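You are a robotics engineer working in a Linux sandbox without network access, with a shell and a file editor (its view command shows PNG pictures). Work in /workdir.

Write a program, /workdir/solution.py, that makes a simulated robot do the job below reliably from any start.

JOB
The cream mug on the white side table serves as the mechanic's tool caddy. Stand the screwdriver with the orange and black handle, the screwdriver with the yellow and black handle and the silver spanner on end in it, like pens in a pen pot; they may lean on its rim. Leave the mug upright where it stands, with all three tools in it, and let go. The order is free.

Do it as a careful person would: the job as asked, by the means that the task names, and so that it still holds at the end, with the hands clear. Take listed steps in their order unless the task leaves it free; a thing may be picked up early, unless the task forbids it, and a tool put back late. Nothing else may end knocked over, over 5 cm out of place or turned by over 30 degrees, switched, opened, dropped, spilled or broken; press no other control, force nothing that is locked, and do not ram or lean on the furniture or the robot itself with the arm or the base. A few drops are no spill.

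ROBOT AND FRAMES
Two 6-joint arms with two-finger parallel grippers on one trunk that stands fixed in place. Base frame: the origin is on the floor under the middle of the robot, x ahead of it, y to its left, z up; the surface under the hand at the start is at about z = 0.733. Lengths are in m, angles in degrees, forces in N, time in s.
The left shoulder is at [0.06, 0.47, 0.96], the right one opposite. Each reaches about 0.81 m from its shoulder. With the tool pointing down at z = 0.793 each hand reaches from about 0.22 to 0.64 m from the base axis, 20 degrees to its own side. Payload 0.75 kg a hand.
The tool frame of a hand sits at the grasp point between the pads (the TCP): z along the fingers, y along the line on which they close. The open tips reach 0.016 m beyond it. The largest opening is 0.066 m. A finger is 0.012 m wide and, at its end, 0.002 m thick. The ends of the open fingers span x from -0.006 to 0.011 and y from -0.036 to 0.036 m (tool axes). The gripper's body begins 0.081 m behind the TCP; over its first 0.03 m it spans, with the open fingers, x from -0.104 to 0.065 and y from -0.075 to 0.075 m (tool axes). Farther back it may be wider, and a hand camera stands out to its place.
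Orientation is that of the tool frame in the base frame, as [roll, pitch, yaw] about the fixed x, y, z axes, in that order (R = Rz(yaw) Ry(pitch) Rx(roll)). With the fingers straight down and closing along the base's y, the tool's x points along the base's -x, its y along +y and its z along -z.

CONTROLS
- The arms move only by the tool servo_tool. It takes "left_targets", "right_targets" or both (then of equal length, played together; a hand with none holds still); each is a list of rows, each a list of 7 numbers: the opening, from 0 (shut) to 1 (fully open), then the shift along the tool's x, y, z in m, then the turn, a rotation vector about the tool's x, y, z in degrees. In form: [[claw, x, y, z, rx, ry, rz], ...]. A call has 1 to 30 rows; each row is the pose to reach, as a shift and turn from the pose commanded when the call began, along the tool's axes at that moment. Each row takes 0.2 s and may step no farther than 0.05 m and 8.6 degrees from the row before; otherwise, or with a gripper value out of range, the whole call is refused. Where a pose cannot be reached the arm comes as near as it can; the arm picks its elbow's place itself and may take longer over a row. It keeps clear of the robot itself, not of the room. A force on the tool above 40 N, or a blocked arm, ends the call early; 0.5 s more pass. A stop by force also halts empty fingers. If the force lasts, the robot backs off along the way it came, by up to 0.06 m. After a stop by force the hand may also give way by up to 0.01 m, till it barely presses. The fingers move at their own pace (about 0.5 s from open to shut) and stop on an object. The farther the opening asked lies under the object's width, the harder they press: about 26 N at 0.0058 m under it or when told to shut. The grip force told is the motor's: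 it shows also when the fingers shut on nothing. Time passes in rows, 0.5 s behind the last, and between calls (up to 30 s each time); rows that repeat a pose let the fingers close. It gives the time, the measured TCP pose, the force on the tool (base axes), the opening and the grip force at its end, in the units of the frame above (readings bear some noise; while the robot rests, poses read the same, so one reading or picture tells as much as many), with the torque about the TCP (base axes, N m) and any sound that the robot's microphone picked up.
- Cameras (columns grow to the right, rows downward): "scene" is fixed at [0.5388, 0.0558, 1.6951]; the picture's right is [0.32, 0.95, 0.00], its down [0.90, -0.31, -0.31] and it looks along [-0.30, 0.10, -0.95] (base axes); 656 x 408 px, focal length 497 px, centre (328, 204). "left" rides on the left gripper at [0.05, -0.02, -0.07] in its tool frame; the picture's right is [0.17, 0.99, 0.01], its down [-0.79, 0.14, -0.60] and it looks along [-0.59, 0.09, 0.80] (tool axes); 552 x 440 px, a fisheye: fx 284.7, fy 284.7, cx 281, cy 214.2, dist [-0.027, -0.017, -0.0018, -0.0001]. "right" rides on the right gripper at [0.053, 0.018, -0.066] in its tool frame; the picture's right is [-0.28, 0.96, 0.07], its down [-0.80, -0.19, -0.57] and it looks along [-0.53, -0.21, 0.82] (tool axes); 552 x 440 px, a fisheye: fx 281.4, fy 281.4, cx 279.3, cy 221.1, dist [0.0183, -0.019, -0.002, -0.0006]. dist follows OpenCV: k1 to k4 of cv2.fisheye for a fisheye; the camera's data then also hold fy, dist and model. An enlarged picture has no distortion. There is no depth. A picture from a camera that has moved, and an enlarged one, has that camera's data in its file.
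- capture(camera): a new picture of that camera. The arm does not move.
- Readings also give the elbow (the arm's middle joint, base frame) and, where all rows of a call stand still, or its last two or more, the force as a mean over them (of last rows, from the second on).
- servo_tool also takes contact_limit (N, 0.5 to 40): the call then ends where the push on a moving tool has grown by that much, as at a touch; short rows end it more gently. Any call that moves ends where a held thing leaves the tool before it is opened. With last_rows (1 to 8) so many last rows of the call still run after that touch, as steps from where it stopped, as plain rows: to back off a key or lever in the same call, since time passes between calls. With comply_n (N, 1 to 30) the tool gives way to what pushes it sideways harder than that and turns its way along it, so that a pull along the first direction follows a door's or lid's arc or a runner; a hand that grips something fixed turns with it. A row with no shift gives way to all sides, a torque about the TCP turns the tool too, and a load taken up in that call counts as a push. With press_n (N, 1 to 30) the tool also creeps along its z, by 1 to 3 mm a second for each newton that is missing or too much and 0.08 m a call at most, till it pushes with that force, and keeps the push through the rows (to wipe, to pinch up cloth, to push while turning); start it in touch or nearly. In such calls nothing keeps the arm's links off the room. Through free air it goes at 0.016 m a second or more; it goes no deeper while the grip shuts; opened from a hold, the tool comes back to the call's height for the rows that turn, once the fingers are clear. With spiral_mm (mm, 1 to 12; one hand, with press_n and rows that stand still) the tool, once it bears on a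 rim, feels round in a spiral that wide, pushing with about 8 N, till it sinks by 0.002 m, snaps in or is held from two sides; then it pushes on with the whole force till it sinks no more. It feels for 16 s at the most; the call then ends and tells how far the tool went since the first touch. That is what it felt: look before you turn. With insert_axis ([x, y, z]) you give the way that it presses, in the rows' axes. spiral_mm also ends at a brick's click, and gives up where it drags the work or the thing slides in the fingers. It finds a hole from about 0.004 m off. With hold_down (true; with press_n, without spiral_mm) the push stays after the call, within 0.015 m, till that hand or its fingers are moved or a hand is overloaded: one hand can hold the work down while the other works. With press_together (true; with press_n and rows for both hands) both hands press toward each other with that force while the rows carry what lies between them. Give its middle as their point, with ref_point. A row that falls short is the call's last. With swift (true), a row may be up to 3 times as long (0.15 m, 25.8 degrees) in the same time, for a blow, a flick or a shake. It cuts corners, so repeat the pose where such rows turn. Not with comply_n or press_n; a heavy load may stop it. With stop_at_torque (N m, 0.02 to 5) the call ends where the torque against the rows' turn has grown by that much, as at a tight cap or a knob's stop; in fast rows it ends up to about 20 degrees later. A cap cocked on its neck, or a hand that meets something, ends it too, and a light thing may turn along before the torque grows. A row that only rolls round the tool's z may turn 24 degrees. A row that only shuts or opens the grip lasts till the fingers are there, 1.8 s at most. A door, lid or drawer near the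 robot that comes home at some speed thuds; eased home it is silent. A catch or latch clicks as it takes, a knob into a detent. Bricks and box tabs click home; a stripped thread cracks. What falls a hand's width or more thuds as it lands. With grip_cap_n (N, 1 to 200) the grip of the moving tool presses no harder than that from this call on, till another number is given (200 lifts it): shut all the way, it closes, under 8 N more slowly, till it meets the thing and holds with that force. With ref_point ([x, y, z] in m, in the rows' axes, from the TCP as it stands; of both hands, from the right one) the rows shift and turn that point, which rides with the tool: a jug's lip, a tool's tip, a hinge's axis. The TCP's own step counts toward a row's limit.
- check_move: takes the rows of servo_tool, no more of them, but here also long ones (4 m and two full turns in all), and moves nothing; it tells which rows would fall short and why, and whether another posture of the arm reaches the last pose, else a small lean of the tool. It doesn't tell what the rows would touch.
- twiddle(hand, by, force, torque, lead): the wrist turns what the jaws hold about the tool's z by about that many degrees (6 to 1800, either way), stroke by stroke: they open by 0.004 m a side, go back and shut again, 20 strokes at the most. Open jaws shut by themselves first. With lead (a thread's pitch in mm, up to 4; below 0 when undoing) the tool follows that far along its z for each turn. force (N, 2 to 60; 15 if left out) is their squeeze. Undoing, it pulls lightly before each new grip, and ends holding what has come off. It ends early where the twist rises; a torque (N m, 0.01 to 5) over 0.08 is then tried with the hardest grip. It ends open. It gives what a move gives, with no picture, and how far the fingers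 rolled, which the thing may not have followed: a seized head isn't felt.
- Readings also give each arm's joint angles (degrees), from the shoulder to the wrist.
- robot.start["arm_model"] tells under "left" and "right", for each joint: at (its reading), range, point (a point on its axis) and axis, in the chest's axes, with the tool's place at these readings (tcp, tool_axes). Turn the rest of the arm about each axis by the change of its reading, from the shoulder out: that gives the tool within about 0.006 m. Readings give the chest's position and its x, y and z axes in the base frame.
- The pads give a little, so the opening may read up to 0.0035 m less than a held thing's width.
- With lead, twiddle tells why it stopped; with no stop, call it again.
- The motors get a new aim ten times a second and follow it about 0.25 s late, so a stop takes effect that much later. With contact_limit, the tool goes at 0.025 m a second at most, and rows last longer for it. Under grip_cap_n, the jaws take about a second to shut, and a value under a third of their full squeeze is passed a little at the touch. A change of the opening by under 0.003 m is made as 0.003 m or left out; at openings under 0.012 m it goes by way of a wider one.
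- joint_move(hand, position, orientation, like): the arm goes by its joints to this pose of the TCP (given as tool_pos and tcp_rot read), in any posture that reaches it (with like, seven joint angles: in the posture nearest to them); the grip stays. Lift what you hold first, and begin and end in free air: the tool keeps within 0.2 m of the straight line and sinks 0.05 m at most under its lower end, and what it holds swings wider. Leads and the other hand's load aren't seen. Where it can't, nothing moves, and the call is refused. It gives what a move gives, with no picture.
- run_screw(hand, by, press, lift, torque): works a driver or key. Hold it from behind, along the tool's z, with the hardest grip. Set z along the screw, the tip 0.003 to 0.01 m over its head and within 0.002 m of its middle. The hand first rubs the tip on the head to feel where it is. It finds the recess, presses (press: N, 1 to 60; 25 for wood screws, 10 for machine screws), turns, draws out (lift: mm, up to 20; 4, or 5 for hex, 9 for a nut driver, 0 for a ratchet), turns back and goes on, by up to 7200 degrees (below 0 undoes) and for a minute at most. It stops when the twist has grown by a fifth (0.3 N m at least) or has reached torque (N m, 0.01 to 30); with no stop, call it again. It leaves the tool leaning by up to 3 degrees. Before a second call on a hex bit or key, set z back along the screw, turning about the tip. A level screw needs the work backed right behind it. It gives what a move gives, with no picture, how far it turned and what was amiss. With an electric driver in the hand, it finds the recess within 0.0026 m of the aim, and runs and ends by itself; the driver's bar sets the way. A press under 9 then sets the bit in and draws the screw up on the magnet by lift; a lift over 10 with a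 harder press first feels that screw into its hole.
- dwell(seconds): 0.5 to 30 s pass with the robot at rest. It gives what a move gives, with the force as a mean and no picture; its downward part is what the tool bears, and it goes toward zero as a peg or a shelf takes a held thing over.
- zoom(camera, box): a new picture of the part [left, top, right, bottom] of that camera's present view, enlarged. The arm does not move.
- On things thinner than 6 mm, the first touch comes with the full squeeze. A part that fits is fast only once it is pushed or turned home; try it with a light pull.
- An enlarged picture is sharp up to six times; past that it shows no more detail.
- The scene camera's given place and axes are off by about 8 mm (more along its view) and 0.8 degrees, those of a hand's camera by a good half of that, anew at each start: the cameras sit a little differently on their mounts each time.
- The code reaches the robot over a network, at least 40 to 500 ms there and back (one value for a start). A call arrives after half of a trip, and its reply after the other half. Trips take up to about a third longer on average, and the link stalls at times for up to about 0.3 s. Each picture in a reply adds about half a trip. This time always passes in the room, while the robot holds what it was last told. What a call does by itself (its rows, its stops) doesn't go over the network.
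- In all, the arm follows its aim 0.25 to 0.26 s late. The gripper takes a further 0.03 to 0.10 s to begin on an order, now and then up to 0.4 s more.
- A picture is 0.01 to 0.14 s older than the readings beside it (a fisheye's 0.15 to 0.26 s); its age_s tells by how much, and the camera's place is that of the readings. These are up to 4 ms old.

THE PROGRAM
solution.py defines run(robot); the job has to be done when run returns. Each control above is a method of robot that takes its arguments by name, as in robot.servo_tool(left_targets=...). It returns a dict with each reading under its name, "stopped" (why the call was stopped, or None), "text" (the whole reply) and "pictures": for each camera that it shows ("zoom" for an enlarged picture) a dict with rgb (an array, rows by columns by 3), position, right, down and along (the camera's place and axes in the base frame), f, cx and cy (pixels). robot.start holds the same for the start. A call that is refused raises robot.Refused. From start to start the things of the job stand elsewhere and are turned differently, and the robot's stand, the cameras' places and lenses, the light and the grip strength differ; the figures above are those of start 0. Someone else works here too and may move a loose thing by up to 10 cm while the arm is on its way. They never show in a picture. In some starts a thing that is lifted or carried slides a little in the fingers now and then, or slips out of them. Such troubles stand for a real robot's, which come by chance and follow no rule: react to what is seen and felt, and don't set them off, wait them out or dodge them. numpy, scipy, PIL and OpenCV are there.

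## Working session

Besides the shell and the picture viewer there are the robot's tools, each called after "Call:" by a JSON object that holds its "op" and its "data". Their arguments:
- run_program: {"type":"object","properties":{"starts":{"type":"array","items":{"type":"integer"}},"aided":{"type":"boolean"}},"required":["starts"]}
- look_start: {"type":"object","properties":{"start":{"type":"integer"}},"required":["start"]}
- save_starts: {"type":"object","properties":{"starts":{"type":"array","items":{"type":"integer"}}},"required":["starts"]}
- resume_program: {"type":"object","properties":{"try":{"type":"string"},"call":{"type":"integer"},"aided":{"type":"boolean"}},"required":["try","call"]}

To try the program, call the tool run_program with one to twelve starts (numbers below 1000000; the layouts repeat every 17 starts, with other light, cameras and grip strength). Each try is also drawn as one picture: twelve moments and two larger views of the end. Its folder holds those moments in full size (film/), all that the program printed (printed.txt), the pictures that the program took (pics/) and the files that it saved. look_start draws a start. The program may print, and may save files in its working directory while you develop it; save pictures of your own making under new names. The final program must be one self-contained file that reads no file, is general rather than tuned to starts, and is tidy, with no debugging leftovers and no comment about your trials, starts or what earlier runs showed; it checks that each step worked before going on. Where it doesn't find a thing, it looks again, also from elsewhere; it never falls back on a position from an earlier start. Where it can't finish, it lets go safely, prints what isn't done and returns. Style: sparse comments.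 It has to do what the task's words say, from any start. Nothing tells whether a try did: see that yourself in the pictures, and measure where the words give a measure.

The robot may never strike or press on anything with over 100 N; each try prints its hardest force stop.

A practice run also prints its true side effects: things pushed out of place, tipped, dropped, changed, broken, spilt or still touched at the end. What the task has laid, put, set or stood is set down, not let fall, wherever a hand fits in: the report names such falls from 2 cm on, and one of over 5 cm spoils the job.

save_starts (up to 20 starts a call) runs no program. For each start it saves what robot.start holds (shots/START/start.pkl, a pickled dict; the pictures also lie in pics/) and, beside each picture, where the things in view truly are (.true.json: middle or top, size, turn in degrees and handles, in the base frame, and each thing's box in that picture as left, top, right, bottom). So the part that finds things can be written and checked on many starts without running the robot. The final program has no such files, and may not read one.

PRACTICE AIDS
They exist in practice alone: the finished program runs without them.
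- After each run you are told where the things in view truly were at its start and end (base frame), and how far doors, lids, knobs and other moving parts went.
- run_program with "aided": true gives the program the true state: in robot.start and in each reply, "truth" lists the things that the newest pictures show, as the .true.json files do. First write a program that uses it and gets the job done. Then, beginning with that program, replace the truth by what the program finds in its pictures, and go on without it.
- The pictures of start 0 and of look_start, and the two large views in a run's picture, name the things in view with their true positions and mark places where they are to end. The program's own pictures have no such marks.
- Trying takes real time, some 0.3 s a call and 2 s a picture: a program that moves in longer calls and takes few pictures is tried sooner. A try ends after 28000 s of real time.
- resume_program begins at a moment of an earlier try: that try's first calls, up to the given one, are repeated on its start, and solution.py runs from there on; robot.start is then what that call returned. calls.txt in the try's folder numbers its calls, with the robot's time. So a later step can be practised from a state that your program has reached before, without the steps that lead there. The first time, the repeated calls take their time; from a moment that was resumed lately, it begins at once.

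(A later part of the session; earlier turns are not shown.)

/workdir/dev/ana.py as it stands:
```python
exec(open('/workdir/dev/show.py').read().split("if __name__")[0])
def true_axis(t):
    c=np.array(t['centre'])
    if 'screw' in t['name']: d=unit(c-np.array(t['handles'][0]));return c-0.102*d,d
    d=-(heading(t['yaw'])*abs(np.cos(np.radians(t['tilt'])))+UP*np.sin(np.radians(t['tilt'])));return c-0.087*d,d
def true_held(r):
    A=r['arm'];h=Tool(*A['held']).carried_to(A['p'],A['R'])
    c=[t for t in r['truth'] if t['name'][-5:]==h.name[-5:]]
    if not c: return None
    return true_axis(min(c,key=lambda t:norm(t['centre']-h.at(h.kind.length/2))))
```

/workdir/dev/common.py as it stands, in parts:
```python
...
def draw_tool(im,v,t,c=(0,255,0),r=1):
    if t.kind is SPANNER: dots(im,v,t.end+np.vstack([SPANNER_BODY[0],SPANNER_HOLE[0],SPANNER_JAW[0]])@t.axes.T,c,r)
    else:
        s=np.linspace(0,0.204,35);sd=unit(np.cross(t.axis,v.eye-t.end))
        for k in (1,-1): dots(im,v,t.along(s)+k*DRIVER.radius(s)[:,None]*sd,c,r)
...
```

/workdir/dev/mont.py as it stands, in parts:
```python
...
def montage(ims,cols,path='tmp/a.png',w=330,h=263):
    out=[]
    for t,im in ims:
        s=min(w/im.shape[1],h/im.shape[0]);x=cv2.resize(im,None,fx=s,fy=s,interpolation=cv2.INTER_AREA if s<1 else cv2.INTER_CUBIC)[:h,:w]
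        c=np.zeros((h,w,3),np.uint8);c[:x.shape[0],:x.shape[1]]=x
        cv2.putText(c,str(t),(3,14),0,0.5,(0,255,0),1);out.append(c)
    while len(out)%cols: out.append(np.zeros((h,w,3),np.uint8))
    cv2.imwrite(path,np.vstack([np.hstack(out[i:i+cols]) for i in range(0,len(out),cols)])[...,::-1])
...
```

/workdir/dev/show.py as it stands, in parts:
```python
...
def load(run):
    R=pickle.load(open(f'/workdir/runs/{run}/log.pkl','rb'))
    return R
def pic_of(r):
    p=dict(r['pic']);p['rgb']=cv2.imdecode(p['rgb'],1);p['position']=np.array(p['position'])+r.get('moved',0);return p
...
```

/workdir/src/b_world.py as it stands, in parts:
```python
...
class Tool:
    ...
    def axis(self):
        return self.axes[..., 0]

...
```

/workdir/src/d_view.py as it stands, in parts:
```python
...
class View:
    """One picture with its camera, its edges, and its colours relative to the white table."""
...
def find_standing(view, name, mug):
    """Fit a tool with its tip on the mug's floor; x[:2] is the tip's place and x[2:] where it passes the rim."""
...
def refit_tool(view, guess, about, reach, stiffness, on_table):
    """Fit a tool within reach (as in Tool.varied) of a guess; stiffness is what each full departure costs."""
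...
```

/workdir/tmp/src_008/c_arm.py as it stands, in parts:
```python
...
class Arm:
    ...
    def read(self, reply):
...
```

```bash
cd /workdir && tail -130 runs/010_start104/log.txt | cut -c1-170 | grep -v lying | head -90; cat dev/show.py tmp/v.py
```

```text
 202.4   pic 30 survey capture scene
 202.4     mug 0.70 [267.9 276.9 724.9]
 202.4   pic 31 survey/close_up zoom scene
 202.4     handle -144
 202.4     standing spanne 0.62 lean 36 to -145
 202.4     standing yellow 0.83 lean 30 to -82
 202.4     standing orange 0.58 lean 4 to -21
 202.4 PICK left orange screwdriver s0.047 A pitch 11 roll 0 sw 0
 209.3   travel left [ -58   43   70    8   69 -108] err [ 5.1 -0.8 -2. ] w 0.0655
 209.3   pic 32 pick capture left
 209.3     fit orange 0.85 moved [-1.6 -2.3  1. ] hand [18.2  2.7 76.7] tip [-135.5    0.8  108.7]
 210.6   line left [356.2  40.4 803.5] err [-1.1  1.7 -1.8] q [ -58   46   70    9   67 -108] F [3.1, -4.8, 4.5] w 0.0655
 211.5   line left [355.5  39.7 785.5] err [-3.  -0.4 -0.9] q [ -58   47   70    8   65 -108] F [2.2, -3.4, 4.6] w 0.0655
 211.5   pic 33 pick capture left
 211.5     fit orange 0.84 moved [-1.   1.9 -1.5] hand [ 6.9 -0.1 45.4] tip [-146.9    1.    76.9]
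 213.1   line left [352.8  39.6 770. ] err [ 0.3  1.  -0.5] q [ -59   49   71    9   63 -109] F [2.5, -5.9, 4.9] w 0.0546
 214.3   line left [352.1  38.8 751.4] err [ 1.  -2.   1.3] q [ -59   51   70    8   62 -109] F [-10.8, 18.1, 6.0] w 0.0546
 217.2   press moved [-0.5 -1.2 -9.1] F [-8.3, 14.6, 8.8] z 743.6
 219.2   grip (0.0,) 0.0315 z 743.8
 219.2   correct [-0.8 -1.1  3. ]
 220.7   line left [352.9  34.2 783.8] err [ 0.4 -5.   3.2] q [ -59   48   69    7   64 -108] F [-1.1, 3.3, -9.8] w 0.0315
 220.7 INSERT left
 220.7   pic 34 insert capture left
 220.7     fit orange 0.75 moved [0.9 0.4 3.2] hand [-3.2  0.4  2.4] tip [-156.6   11.2   34.2]
 220.7   way cost 0.9 az -94 lean 0 entry tip [ -2.   9. 108.] seated tip [-21.   9.   0.]
 225.0   travel left [  2   7 109 -78  90 -81] err [-1.   1.1 -2.1] w 0.0315
 225.0   pic 35 insert capture left
 225.0     fit orange 0.76 moved [-0.4 -0.2  0.2] hand [-2.9  0.1  2.1] tip [-155.7   10.6   36.4]
 225.0     rim 0.26 change [ 10.9 -11.6   2.9] rim [277.9 264.2 824.5] tilt [1.5 0. ]
 227.2   line left [ 333.   277.2 1074.2] err [ 0.8  0.4 -0.9] q [  0  -6 126 -77  88 -78] F [14.6, 1.6, -1.5] w 0.0315
 229.7   line left [333.  277.2 994.2] err [-1.1 -0.7  2.5] q [  0   3 133 -78  84 -61] F [2.6, 1.2, 4.9] w 0.0315
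 229.7   pic 36 insert capture left
 229.7     fit orange 0.75 moved [0.2 0.1 0.4] hand [-3.1  0.2  1.8] tip [-156.2   10.8   35.2]
 229.7     rim 0.37 change [-2.8  7.9  1.9] rim [275.2 272.  826.4] tilt [ 1.5 -0.3]
 231.3   line left [329.4 283.8 990.2] err [-2.2  0.3  0.7] q [  2   4 134 -77  85 -59] F [3.1, -2.5, 4.9] w 0.0315
 233.0   line left [319.9 283.8 936.2] err [ 2.5 -0.  -0.1] q [  2  13 137 -79  82 -47] F [4.4, 1.1, 5.5] w 0.0315
 233.0   pic 37 insert capture left
 233.0     fit orange 0.80 moved [0.3 0.  0.1] hand [-3.5  0.3  1.7] tip [-156.6   10.6   34.9]
 233.0     rim 0.34 change [-4.5  3.3 -1.6] rim [270.7 275.3 824.8] tilt [ 1.3 -1.9]
 233.0     off axis 11.3
 234.6   line left [314.2 286.6 929.1] err [-1.7 -1.1  0.8] q [  2  14 138 -78  82 -43] F [3.5, -2.2, 5.7] w 0.0315
 236.4   line left [308.9 286.6 899.1] err [ 1.9 -0.2 -1.1] q [  2  20 140 -80  80 -36] F [5.8, 0.5, 4.1] w 0.0315
 238.6   press moved [-0.2 -0.1 -6.6] F [3.5, 0.6, 5.6] z 891.4
 238.6   pic 38 insert capture left
 238.6     fit orange 0.81 moved [-0.1  0.2  0.4] hand [-3.5  0.4  1.3] tip [-155.8   12.    37.7]
 238.6     off axis 19.9
 242.4   grip (0.0615,) 0.0614 z 891.5
 244.4   line left [313.8 344.8 904.5] err [ 0.5  2.  -1.4] q [ 15  20 137 -68  86 -38] F [-3.2, -2.1, -9.7] w 0.0614
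 244.4 SURVEY
 248.3   pic 39 survey capture scene
 248.3     mug 0.55 [267.9 276.1 728.5]
 248.3   pic 40 survey/close_up zoom scene
 248.3     handle -144
 248.3     standing spanne 0.62 lean 37 to -145
 248.3     standing yellow 0.83 lean 28 to -81
 248.3     standing orange 0.61 lean 32 to 49
 252.0   travel left [-15 -14 115   0  79 -15] err [-1.5  0.   1.9] w 0.066
 252.0   pic 41 survey capture left
 252.0     mug 0.16 [617.6 319.4 725.9]
 254.7   travel left [-50  19  74   0  87 -25] err [-1.5  0.2 -1.5] w 0.066
 254.7   pic 42 survey capture left
 254.7     mug 0.25 [270.1 254.1 727. ]
 259.3   travel left [-28  22  71   0  88 122] err [ 2.6  2.4 -0.2] w 0.066
 259.3   pic 43 survey capture left
 259.3     mug 0.19 [ 697.7 -122.   726.1]
 268.2   travel right [ 15 -14 115   0  79  15] err [ 3.  -6.   0.6] w 0.066
 268.2   pic 44 survey capture right
 268.2     mug 0.26 [ 714.1 -461.5  724.7]
 270.8   travel right [50 19 74  0 87 25] err [-2.   0.6  1. ] w 0.066
 270.8   pic 45 survey capture right
 270.8     mug 0.44 [241.7 263.5 726.5]
 270.8   pic 46 survey/close_up zoom right
 270.8     standing orange 0.34 lean 31 to -81
 275.7   travel right [  28   22   71    0   88 -122] err [0.2 1.2 0.3] w 0.066
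 275.7   pic 47 survey capture right
 275.7     mug 0.34 [700.5 339.9 727.2]
 275.7   pic 48 survey/close_up zoom right
 275.7     standing orange 0.32 lean 34 to -101
 275.7 SURVEY
 282.7   pic 49 survey capture scene
 282.7     mug 0.55 [267.7 276.  728.6]
 282.7   pic 50 survey/close_up zoom scene
 282.7     handle -144
 282.7     standing spanne 0.63 lean 37 to -145
 282.7     standing yellow 0.82 lean 28 to -81
 282.7     standing orange 0.60 lean 3 to -18
 286.3   travel left [-15 -14 115   0  79 -15] err [0.6 3.4 1. ] w 0.066
 286.3   pic 51 survey capture left
 286.3     mug 0.21 [269.4 260.2 726.2]
 288.9   travel left [-50  19  74   0  87 -25] err [-2.6 -0.9  1.1] w 0.066
exec(open('/workdir/dev/common.py').read())
def load(run):
    R=pickle.load(open(f'/workdir/runs/{run}/log.pkl','rb'))
    return R
def pic_of(r):
    p=dict(r['pic']);p['rgb']=cv2.imdecode(p['rgb'],1);p['position']=np.array(p['position'])+r.get('moved',0);return p
def render(r,plain=False):
    p=pic_of(r);v=View(p,r['white']);im=p['rgb'].copy()
    for f in ([] if plain else r['fits']):
        if f[0]=='tool': draw_tool(im,v,Tool(f[1],f[2],f[3]),(0,255,0),2)
        elif f[0]=='mug2':
            Q=MugFix.tilt(f[1]);dots(im,v,f[1][:3]+MUG_INNER*RIM@Q.T,(255,0,255),2);dots(im,v,f[1][:3]+(0.0335*RIM-MUG_DEPTH*UP)@Q.T,(0,255,255),2)
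        else: draw_mug(im,v,f[1],(255,0,255),2)
    return im
if __name__=='__main__':
    ims=[]
    for run in sys.argv[1].split(','):
        R=load(run);sel=sys.argv[2].split(',')
        for r in R:
            if str(r['i']) in sel or r['tag'] in sel or any('-' in s and s[0].isdigit() and int(s.split('-')[0])<=r['i']<=int(s.split('-')[1]) for s in sel):
                if r['fits'] or len(sys.argv)>4: ims.append((f"{run[9:]}:{r['i']} "+' '.join('%.2f'%(f[4] if f[0]=='tool' else f[2]) for f in r['fits']),render(r)))
    cols=int(sys.argv[3]);w=min(1800//cols,660);montage(ims,cols,'/workdir/tmp/a.png',w=w,h=int(w*0.8))
exec(open('/workdir/dev/ana.py').read())
ims=[]
for a in sys.argv[2:]:
    run,i=a.split(':');r=load(run)[int(i)];ims.append((a,render(r,plain=sys.argv[1]=='p')))
montage(ims,min(4,len(ims)),'/workdir/tmp/a.png',w=450,h=450 if ims[0][1].shape[0]==552 else 360)
```

```bash
cd /workdir && sed -n '258,290p' runs/010_start107/log.txt | cut -c1-190; python tmp/v.py p 010_start104:40 010_start104:43 010_start104:41 010_start104:38 010_start107:38 010_start107:39 010_start107:41 010_start107:45 010_start107:46 010_start107:47 010_start107:48 010_start107:50
```

```text
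 249.3 INSERT left
 249.3   pic 44 insert capture left
 249.3     fit yellow 0.78 moved [ 1.4 -1.   0.7] hand [-1.9 -1.   1.2] tip [-155.2   10.2   33. ]
 249.3   way cost 0.6 az -73 lean -125 entry tip [  1.1   1.6 108. ] seated tip [12.  17.2  0. ]
 255.9   travel left [-35 -13 123 -73  35 -71] err [3.9 0.3 0.6] w 0.0306
 255.9   pic 45 insert capture left
 255.9     fit yellow 0.76 moved [-0.9 -0.3  1.3] hand [-1.3 -1.4 -0.3] tip [-154.5    4.8   33.4]
 255.9     rim 0.55 change [-1.8 -3.6  0.9] rim [367.7 182.9 822.2] tilt [-0.1  1.6]
 257.7   line left [ 330.1  138.4 1068.3] err [-0.7  0.4 -2.1] q [-36 -13 125 -76  34 -69] F [12.1, -5.8, 0.8] w 0.0306
 260.1   line left [330.1 138.4 988.3] err [-4.2 -1.7  3.3] q [ -36   -5  133 -102   34  -38] F [-1.1, -2.5, 5.7] w 0.0306
 260.1   pic 46 insert capture left
 260.1     fit yellow 0.77 moved [ 0.4 -0.1  0. ] hand [-1.7 -1.4 -0.2] tip [-154.8    4.2   34.2]
 260.1     rim 0.41 change [ 0.3 -0.2  2.4] rim [368.1 182.7 824.5] tilt [-0.9  0.6]
 261.9   line left [330.1 139.5 985.1] err [0.7 0.7 1.1] q [ -36   -4  134 -106   35  -34] F [-0.5, -2.1, 6.7] w 0.0306
 263.7   line left [335.5 147.3 931.1] err [-0.  -0.9  1.9] q [ -34    5  138 -119   41  -16] F [0.6, -3.9, 7.4] w 0.0306
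 263.7   pic 47 insert capture left
 263.7     fit yellow 0.76 moved [-0.1 -0.   0.1] hand [-1.6 -1.4 -0.3] tip [-153.7    3.8   38.5]
 263.7     rim 0.32 change [6.4 6.  4. ] rim [374.4 188.7 828.5] tilt [-1.1  0.8]
 263.7     off axis 2.3
 265.5   line left [341.2 158.3 929.9] err [-1.7 -0.9 -1. ] q [ -31    5  138 -115   42  -17] F [-0.5, -4.5, 5.5] w 0.0306
 267.1   line left [344.3 162.7 899.9] err [1.8 1.5 2.2] q [ -30   11  139 -121   46   -8] F [0.2, -2.8, 9.4] w 0.0306
 269.3   press moved [  1.8   1.7 -10.8] F [1.1, -1.4, 6.8] z 891.3
 269.3   pic 48 insert capture left
 269.3     fit yellow 0.79 moved [ 0.  -0.3  0.9] hand [-1.9 -1.7 -1.2] tip [-155.     4.    33.2]
 269.3     off axis 29.1
 272.4   grip (0.0606,) 0.0609 z 888.9
 274.4   line left [329.7 217.5 914. ] err [-3.4 -1.5 -4.4] q [ -20    5  146 -110   51  -12] F [10.1, -5.8, -9.9] w 0.0609
 274.4 SURVEY
 278.6   pic 49 survey capture scene
 278.6     mug 0.63 [389.8 215.1 727.6]
 278.6   pic 50 survey/close_up zoom scene
 278.6     handle 24
 278.6     lying spanne 0.34 [192.6 273.3 727. ] -93
```

View /workdir/tmp/a.png

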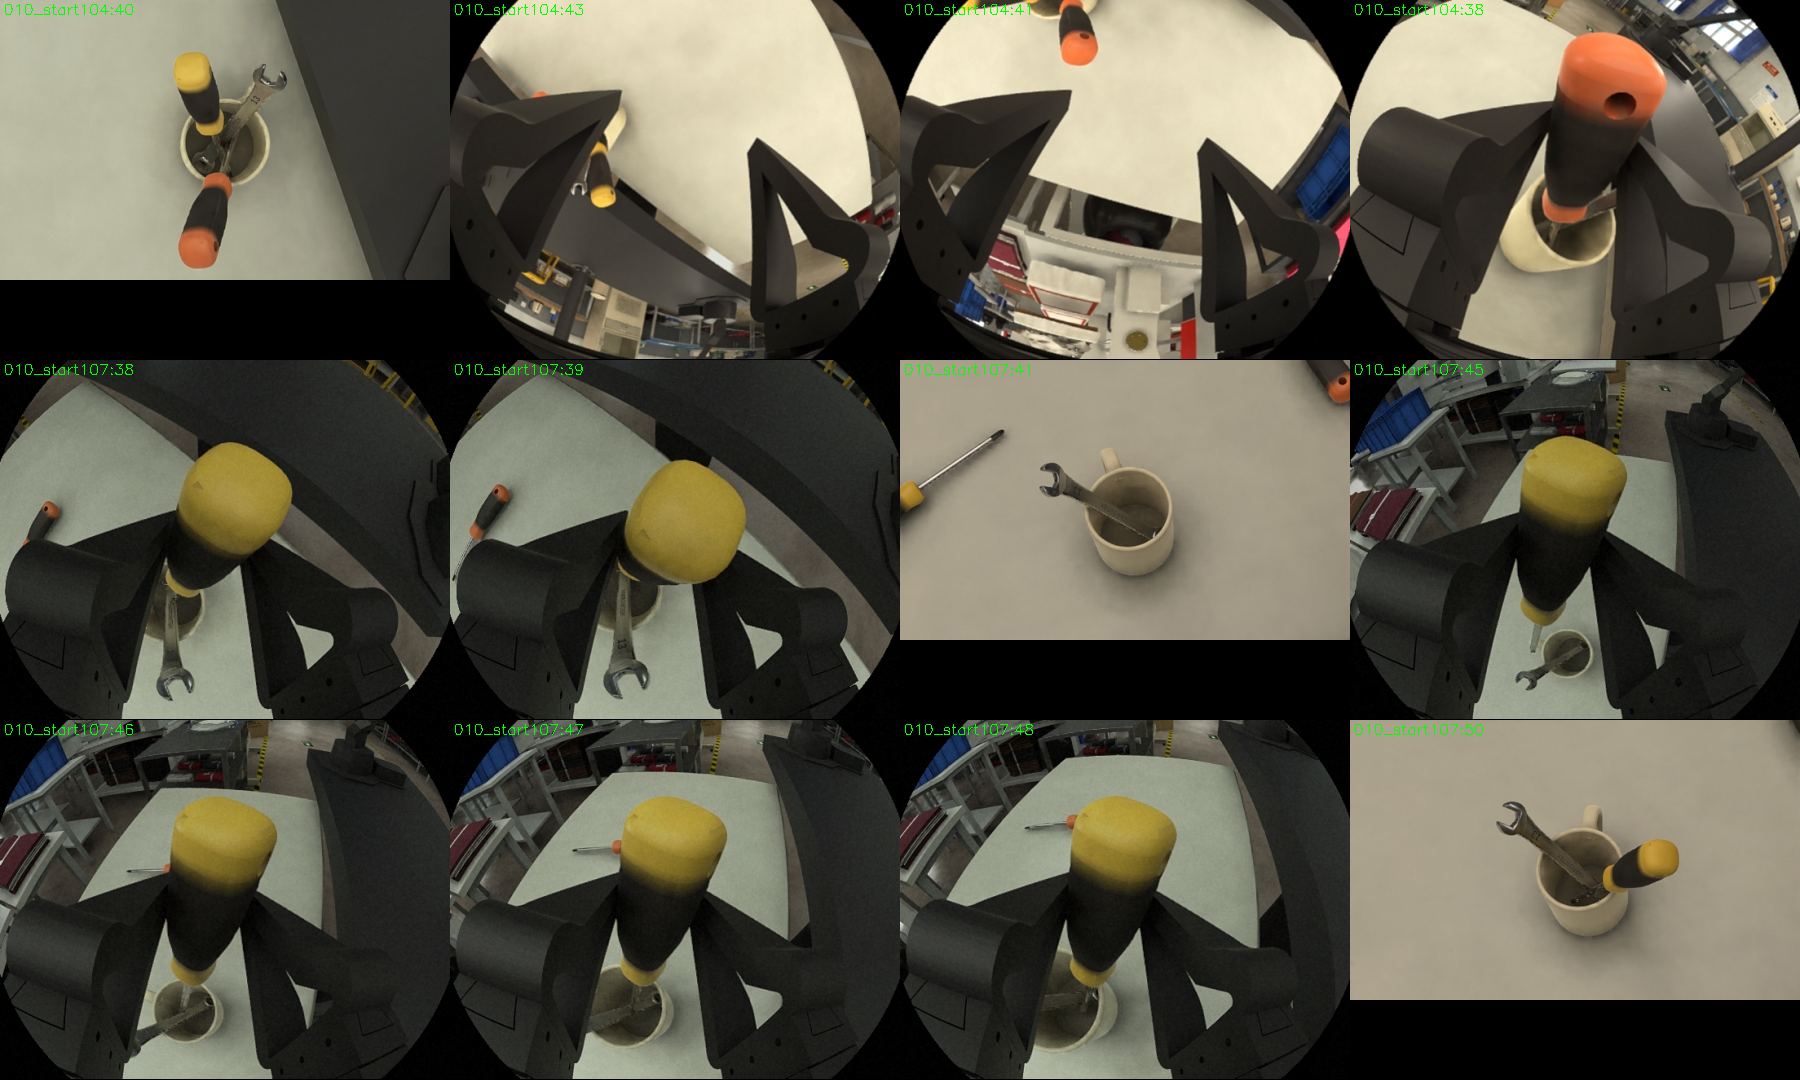

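```bash
cd /workdir && grep -n -B3 -E "SETBACK" runs/010_start101/log.txt runs/010_start103/log.txt | cut -c1-170; sed -n '/INSERT/,+40p' runs/010_start110/log.txt | cut -c1-170 | head -90
```

```text
runs/010_start101/log.txt-16-  19.9   line left [555.4 366.4 789.2] err [-1.6  2.7 -2.8] q [ -9  49  67  -7  74 147] F [4.6, 0.1, 4.5] w 0.066
runs/010_start101/log.txt-17-  19.9   pic 3 pick capture left
runs/010_start101/log.txt-18-  19.9     fit spanne -0.00 moved [ 0.   0.1 -0. ] hand [ 5.1  3.2 37.8] tip [-111.6    2.8   60.9]
runs/010_start101/log.txt:19:  19.9 SETBACK the spanner is not where it was pick
--
runs/010_start101/log.txt-243- 308.6 INSERT left
runs/010_start101/log.txt-244- 308.6   pic 38 insert capture left
runs/010_start101/log.txt-245- 308.6     fit orange 0.56 moved [3.5 0.1 1.2] hand [-3.3  0.1  5.5] tip [-143.6   10.    75.4]
runs/010_start101/log.txt:246: 308.6 SETBACK the orange screwdriver lies askew in the fingers insert
--
runs/010_start103/log.txt-82-  95.2   travel left [ -24   34   48  -39   64 -113] err [ 3.   4.7 -2.6] w 0.033
runs/010_start103/log.txt-83-  95.2   pic 14 insert capture left
runs/010_start103/log.txt-84-  95.2     fit yellow 0.58 moved [ 0.6 -0.1 -0.2] hand [-0.9 -0.9  8.6] tip [-146.6   -1.4   66.9]
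runs/010_start103/log.txt:85:  95.2 SETBACK the yellow screwdriver lies askew in the fingers insert
--
runs/010_start103/log.txt-160- 179.6   line right [458.5 -97.7 788.3] err [-1.1 -0.6 -2.3] q [ 41  46  71   6  57 -43] F [6.2, 4.0, 4.9] w 0.066
runs/010_start103/log.txt-161- 179.6   pic 27 pick capture right
runs/010_start103/log.txt-162- 179.6     fit orange -0.00 moved [ 0.   0.1 -0. ] hand [ 7.1 -1.  42.5] tip [-147.1   -0.8   71.9]
runs/010_start103/log.txt:163: 179.6 SETBACK the orange screwdriver is not where it was pick
  29.2 INSERT left
  29.2   pic 4 insert capture left
  29.2     fit spanne 0.59 moved [ 2.7 -0.3  1.3] hand [-1.3 -0.3 14. ] tip [-118.3    0.5   35.4]
  29.2   way cost 0.0 az -100 lean -100 entry tip [  0.3   2.  108. ] seated tip [ 3.6 20.7  0. ]
  36.3   travel left [-15  41  46 -54  88 -96] err [-0.6  1.2  3.7] w 0.014
  36.3   pic 5 insert capture left
  36.3     fit spanne 0.65 moved [-0.8 -1.1  2.3] hand [-0.9 -1.4 11.6] tip [-117.3    0.6   36.1]
  36.3     rim 0.08 change [0. 0. 0.] rim [490.1 216.3 824.1] tilt [0. 0.]
  38.5   travel left [-15  36  54 -55  86 -93] err [ 1.1  0.  -1.7] w 0.014
  38.5   pic 6 insert capture left
  38.5     fit spanne 0.66 moved [ 0.2 -0.1  0.9] hand [-1.2 -1.5 10.7] tip [-117.9    0.8   34.2]
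  38.5     rim 0.02 change [0. 0. 0.] rim [490.1 216.3 824.1] tilt [0. 0.]
  40.7   travel left [-15  43  43 -54  88 -97] err [-1.1  1.7  1.6] w 0.014
  40.7   pic 7 insert capture left
  40.7     fit spanne 0.68 moved [-0.9  0.2 -0.1] hand [-0.3 -1.4 10.6] tip [-116.8    1.7   34.7]
  40.7     rim 0.11 change [0. 0. 0.] rim [490.1 216.3 824.1] tilt [0. 0.]
  40.7 SETBACK the mug is not where it was insert
  40.7 LAY left
  46.3   travel left [-48  43  74  10  56 -53] err [ 1.3 -0.7 -0.6] w 0.014
  47.7   line left [442.4  85.  761.4] err [-0.8  0.5 -1.8] q [-48  48  74  11  51 -54] F [-5.0, 5.6, 6.1] w 0.014
  51.0   press moved [  0.7  -1.3 -10.2] F [-3.6, 5.3, 9.7] z 749.4
  52.9   grip (0.036,) 0.0353 z 750.1
  55.7   line left [442.4  85.  806.4] err [ 2.3 -1.9  0.7] q [-48  44  73  10  56 -54] F [-0.2, 1.6, -8.7] w 0.036
  55.7 SURVEY
  60.9   pic 8 survey capture scene
  60.9     mug 0.85 [489.6 216.4 728.5]
  60.9   pic 9 survey/close_up zoom scene
  60.9     handle -12
  60.9     lying spanne 0.60 [476.5  86.  722.6] 2
  60.9     standing spanne -0.06 lean 36 to -5
  60.9     lying yellow 0.80 [314.8  47.9 721.1] -48
  60.9     standing yellow 0.40 lean 6 to 15
  60.9     lying orange 0.80 [464.4 -97.1 728.3] -94
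  60.9     standing orange 0.40 lean 6 to 15
  60.9 PICK left spanner s0.055 A pitch 11 roll 0 sw 0
  68.8   travel left [-50  39  78  10  57 -58] err [ 5.3  3.  -4.8] w 0.0658
  68.8   pic 10 pick capture left
  68.8     fit spanne 0.54 moved [6.  0.5 5. ] hand [-8.8 -3.1 87.1] tip [-126.5   -6.7  104.1]
  71.2   line left [448.   85.5 779. ] err [ 1.7 -0.4  3. ] q [-48  46  73  10  54 -54] F [-12.7, 13.3, 3.9] w 0.0658
  71.2   pic 11 pick capture left
  71.2     fit spanne 0.63 moved [-2.7 -0.2 -0.3] hand [10.3  0.6 43. ] tip [-107.5    0.9   60.1]
  82.2 INSERT left
  82.2   pic 12 insert capture left
  82.2     fit spanne 0.64 moved [-1.2 -0.8  0.4] hand [ 3.3 -0.8 10.8] tip [-115.2    0.5   21.8]
  82.2   way cost 0.0 az -100 lean -100 entry tip [  0.3   2.  108. ] seated tip [ 3.6 20.7  0. ]
  87.1   travel left [-14  44  44 -60  88 -94] err [-1.8  1.4  0.9] w 0.014
  87.1   pic 13 insert capture left
  87.1     fit spanne 0.61 moved [-0.9 -0.4  1.4] hand [ 4.  -1.2  9.3] tip [-114.4    1.3   20.4]
  87.1     rim 0.11 change [0. 0. 0.] rim [491.3 216.6 827.5] tilt [0. 0.]
  89.5   travel left [-14  37  56 -60  85 -89] err [-0.6 -2.7 -0.5] w 0.014
  89.5   pic 14 insert capture left
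  89.5     fit spanne 0.63 moved [ 1.4  0.3 -0.4] hand [ 2.7 -0.9  9.9] tip [-115.9    2.    19.4]
  89.5     rim 0.05 change [0. 0. 0.] rim [491.3 216.6 827.5] tilt [0. 0.]
  91.7   travel left [-14  42  46 -60  87 -93] err [-0.1  1.   0.8] w 0.014
  91.7   pic 15 insert capture left
  91.7     fit spanne 0.65 moved [-1.2 -0.1  0.4] hand [ 3.9 -1.   9.4] tip [-114.4    2.5   21.4]
  91.7     rim 0.13 change [-8.8 14.7 -6.2] rim [482.5 231.4 821.3] tilt [ 0.1 -1. ]
  95.0   line left [ 477.2  194.5 1030.9] err [ 0.3  1.  -3. ] q [-13  23  84 -61  79 -76] F [19.7, -5.0, -1.0] w 0.014
  97.9   line left [477.2 194.5 950.9] err [ 0.6 -2.2  0.1] q [-14  28  90 -64  72 -65] F [2.8, 1.2, 5.3] w 0.014
  97.9   pic 16 insert capture left
  97.9     fit spanne 0.66 moved [-1.3 -0.4  1.5] hand [ 5.  -1.4  7.8] tip [-113.5    2.7   18. ]
  97.9     rim -0.00 change [0. 0. 0.] rim [482.5 231.4 821.3] tilt [ 0.1 -1. ]
 100.1   line left [477.2 193.  942.3] err [0.6 0.4 0.6] q [-14  29  90 -64  72 -64] F [3.3, 0.0, 4.9] w 0.014
 102.0   line left [478.8 202.4 888.3] err [-0.8  0.2  0.2] q [-12  34  93 -67  70 -56] F [3.1, 0.3, 4.5] w 0.014
 102.0   pic 17 insert capture left
 102.0     fit spanne 0.66 moved [0.3 0.3 0.3] hand [ 4.7 -1.1  7.4] tip [-113.9    3.1   16.1]
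 102.0     rim 0.10 change [0. 0. 0.] rim [482.5 231.4 821.3] tilt [ 0.1 -1. ]
 102.0     off axis 14.6
 104.3   line left [479.1 201.5 881.8] err [ 1.3 -1.6  1.8] q [-13  36  92 -67  69 -55] F [-14.5, 3.7, 4.5] w 0.014
 106.6   line left [480.  206.7 851.8] err [-2.5  0.8 -0.7] q [-12  39  94 -68  68 -51] F [2.5, -0.6, 4.1] w 0.014
 109.0   press moved [ 0.  -0.9 -8.4] F [-2.4, 0.8, 8.0] z 842.7
 109.0   pic 18 insert capture left
 109.0     fit spanne 0.67 moved [ 0.6 -0.3  0.2] hand [ 4.1 -1.4  7.3] tip [-114.6    2.9   15.3]
 109.0     off axis 18.7
 112.8   grip (0.044,) 0.0437 z 838.2
 115.2   line left [485.9 258.7 868.6] err [ 1.6  2.5 -2.6] q [ -5  37  93 -63  74 -51] F [-0.4, -2.1, -9.6] w 0.0437
 115.2 SURVEY
 118.8   pic 19 survey capture scene
 118.8     mug 0.81 [491.4 217.4 731.4]
 118.8   pic 20 survey/close_up zoom scene
 118.8     handle -12
 118.8     lying spanne 0.25 [342.5  49.9 751.1] -57
 140.5 INSERT left
 140.5   pic 23 insert capture left
 140.5     fit yellow 0.82 moved [0.1 1.1 2.4] hand [-1.6  1.1  1.8] tip [-154.8   -9.    34.5]
 140.5   way cost 0.3 az 14 lean 50 entry tip [ -8.2   4.3 108. ] seated tip [-20.4 -10.3   0. ]
 145.7   travel left [-26 -16 121  62  39  86] err [-0.2  1.5 -1.8] w 0.0318
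 145.7   pic 24 insert capture left
 145.7     fit yellow 0.81 moved [-0.9 -1.1 -0.5] hand [-0.6  0.   2.1] tip [-153.3   -9.9   36.8]
 145.7     rim 0.37 change [-11.5  -6.8  -4.2] rim [481.8 210.1 822.9] tilt [ 1.6 -3.2]
```

```bash
cd /workdir && python tmp/v.py f 010_start110:5 010_start110:6 010_start110:7 010_start110:15 010_start110:16 010_start110:17 010_start110:18 010_start110:25 010_start101:38 010_start103:13 010_start103:14 010_start104:40
```

```text
(no output)
```

View /workdir/tmp/a.png

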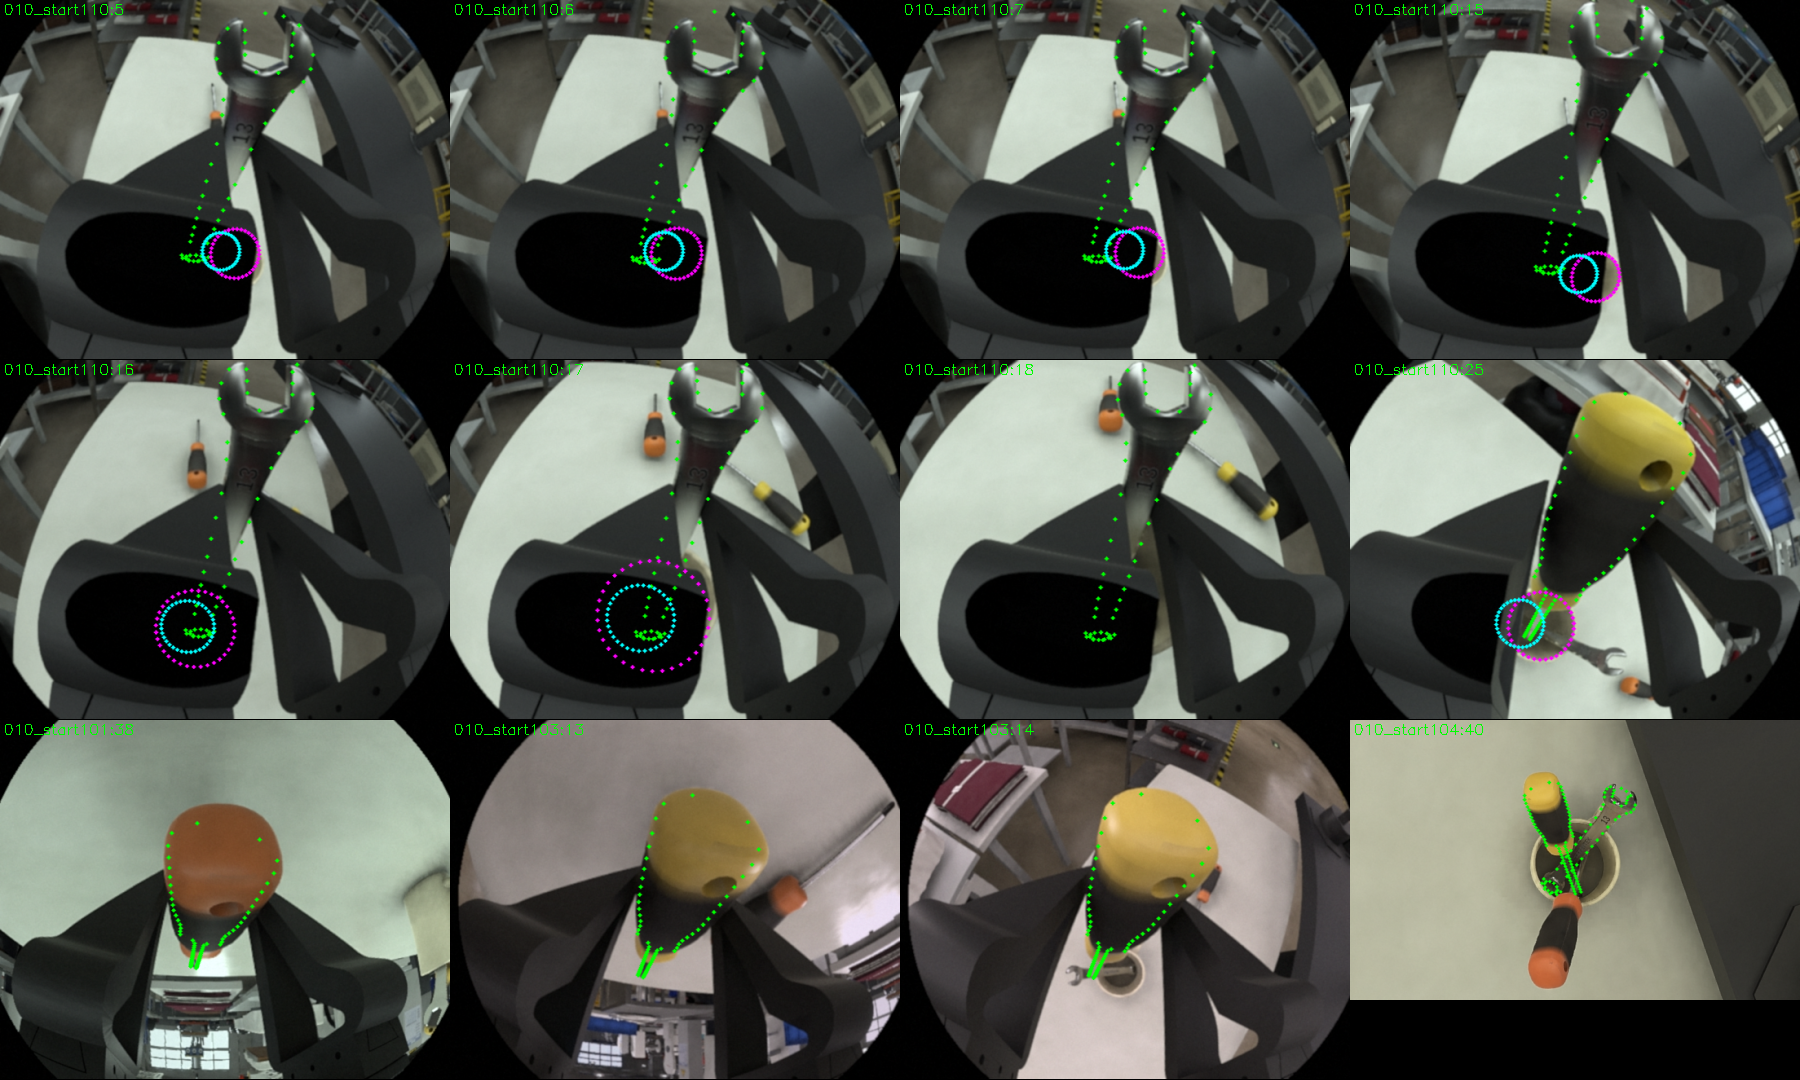

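```bash
cd /workdir && cp -r src tmp/src_010 && cat dev/ana.py dev/t_surv.py dev/t_plan.py; cat > tmp/t1.py <<'E'
exec(open('/workdir/dev/ana.py').read())
import glob
for d in sorted(glob.glob('/workdir/runs/010_*')):
    R=load(d.split('/')[-1])
    o={}
    for r in R:
        if r['arm'] and r['tag']=='insert':
            v=View(pic_of(r),r['white']);o[r['cam']]=np.round((v.eye-r['arm']['p'])@r['arm']['R']*1000)
            if len(o)==2: break
    print(d[-3:],o)
R=load('010_start104');r=R[40];v=View(pic_of(r),r['white']);mug=R[39]['fits'][0][1]
t,val=find_standing(v,'orange screwdriver',mug);print(val,t.tip-mug)
t2,val=refit_tool(v,t,0.09,np.array([0.02,0.01,0.01,8,8]),np.zeros(5),False);print(val,t2.tip-mug,np.degrees(np.arccos(-t2.axis[2])))
im=pic_of(r)['rgb'].copy();draw_tool(im,v,t,(0,255,0),1);draw_tool(im,v,t2,(255,0,255),1)
montage([('a',im)],1,'/workdir/tmp/a.png',w=1200,h=800)
E
python tmp/t1.py
```

```text
exec(open('/workdir/dev/show.py').read().split("if __name__")[0])
def true_axis(t):
    c=np.array(t['centre'])
    if 'screw' in t['name']: d=unit(c-np.array(t['handles'][0]));return c-0.102*d,d
    d=-(heading(t['yaw'])*abs(np.cos(np.radians(t['tilt'])))+UP*np.sin(np.radians(t['tilt'])));return c-0.087*d,d
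def true_held(r):
    A=r['arm'];h=Tool(*A['held']).carried_to(A['p'],A['R'])
    c=[t for t in r['truth'] if t['name'][-5:]==h.name[-5:]]
    if not c: return None
    return true_axis(min(c,key=lambda t:norm(t['centre']-h.at(h.kind.length/2))))
exec(open('/workdir/dev/ana.py').read())
out={}
for d in sorted(sum([glob.glob('/workdir/runs/'+a+'_*') for a in sys.argv[1].split(',')],[]))[int(sys.argv[2])::2]:
    run=d.split('/')[-1];R=load(run);n=0
    L=open(d+'/log.txt').read().split('  pic ')[1:]
    for r,z in zip(R,R[1:]):
        if z['kind']!='zoom' or r['i']>60: continue
        v=View(pic_of(r),r['white']);zv=View(pic_of(z),z['white']);mug=r['fits'][0][1]
        for name in list(KINDS)[1:]:
            old=[float(l.split()[3]) for l in L[z['i']].splitlines() if name[:6] in l and l.split()[1] in('lying','standing')]
            if not old: continue
            a=find_lying(v,name,mug[2])[1];b=find_standing(zv,name,mug)[1]
            print(run,r['i'],r['cam'],name[:3],old[0],'%.2f'%a,old[1],'%.2f'%b)
exec(open('/workdir/dev/common.py').read())
def desc(g):
    z=g.R[:,2];return 's%.3f %s pitch %.0f roll %.0f sw %.0f'%(g.station,'A' if g.R[0,0]<0 else 'B',np.degrees(np.arcsin(z[0])),np.degrees(np.arctan2(z[1],-z[2])),np.degrees(np.arcsin(g.R[0,1])))
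for i in range(int(sys.argv[1]),int(sys.argv[2])):
    s=pickle.load(open(f'shots/{i}/start.pkl','rb'));w=truth_world(json.load(open(f'shots/{i}/pics/000_scene.true.json'))['things'])
    w.overview=View(s['pictures']['scene'])
    m=(w.overview.layers['table']>0.5).astype(np.uint8);m=cv2.morphologyEx(m,cv2.MORPH_OPEN,np.ones((9,9)));c=max(cv2.findContours(m,0,2)[0],key=cv2.contourArea)
    w.overview.layers['table']=cv2.fillConvexPoly(np.zeros(m.shape,np.float32),cv2.convexHull(c),1.0)
    print('layout',i,'mug',w.mug[:2])
    t0=time.time()
    for n in KINDS:
        for step in range(4):
            t=w.lying[n];std=DIRECT[t.kind][0]
            ins={h:plan_insertion(w,h,t.seen_from(*std.pose(t)))[1] for h in HANDS}
            gs={h:best_grasp(w,h,t,DIRECT[t.kind]) for h in HANDS}
            h=min(HANDS,key=lambda h:ins[h]+min(gs[h][1],4));g,c=gs[h]
            if c>2:
                rc,rh,rg=plan_relay(w,t,h)
                if rc<c:
                    pl,pc=plan_place(w,rh,t,rg,h);print('   ',n[:6],'relay',rh,desc(rg),'cost %.1f+%.1f (direct %.1f)'%(rc-pc,pc,c),t.at(0.05)[:2],'%.0f'%bearing(t.axis),'->',pl.at(0.05)[:2],'%.0f'%bearing(pl.axis));w.lying[n]=pl;continue
            if not np.isfinite(c): print('   ',n,'STUCK');break
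            held=t.seen_from(*g.pose(t));way,ic=plan_insertion(w,h,held)
            q=inverse(h,w.mug+way.tcp(held,-MUG_DEPTH),way.R);cs,rs=held.carried_to(w.mug+way.tcp(held,-MUG_DEPTH),way.R).balls(40)
            print('   ',n[:6],'direct',h,desc(g),'cost %.1f | ins %.1f az %.0f lean %.0f aside %.0f'%(c,ic,bearing(way.R[:,2]),bearing(way.lean),norm(way.aside)*1000),np.degrees(q).round(),'gap %.0f'%(1000*w.clearance(h,q,0.05,skip=['mug'])),[round(1000*(o.distance(cs)-rs).min()) for o in w.standing.values()])
            del w.lying[n];w.standing[n]=way.outcome(n,w.mug);break
    print('    %.1fs'%(time.time()-t0))
100 {'left': array([ 46., -14., -68.])}
101 {'left': array([ 59., -13., -69.])}
102 {'left': array([ 57., -21., -67.])}
103 {'left': array([ 50., -10., -65.])}
104 {'left': array([ 45., -12., -72.])}
105 {'left': array([ 47., -20., -61.])}
106 {'left': array([ 44., -11., -65.])}
107 {'left': array([ 51., -12., -76.])}
108 {'left': array([ 45., -15., -70.]), 'right': array([ 56.,   9., -71.])}
109 {'left': array([ 59., -14., -71.])}
110 {'left': array([ 42., -21., -63.])}
116 {'left': array([ 52., -14., -69.])}
0.607132401499547 [-0.0189 -0.0091  0.007 ]
0.8192505599044565 [-0.0246 -0.0185  0.0222] 39.49962407292873
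```

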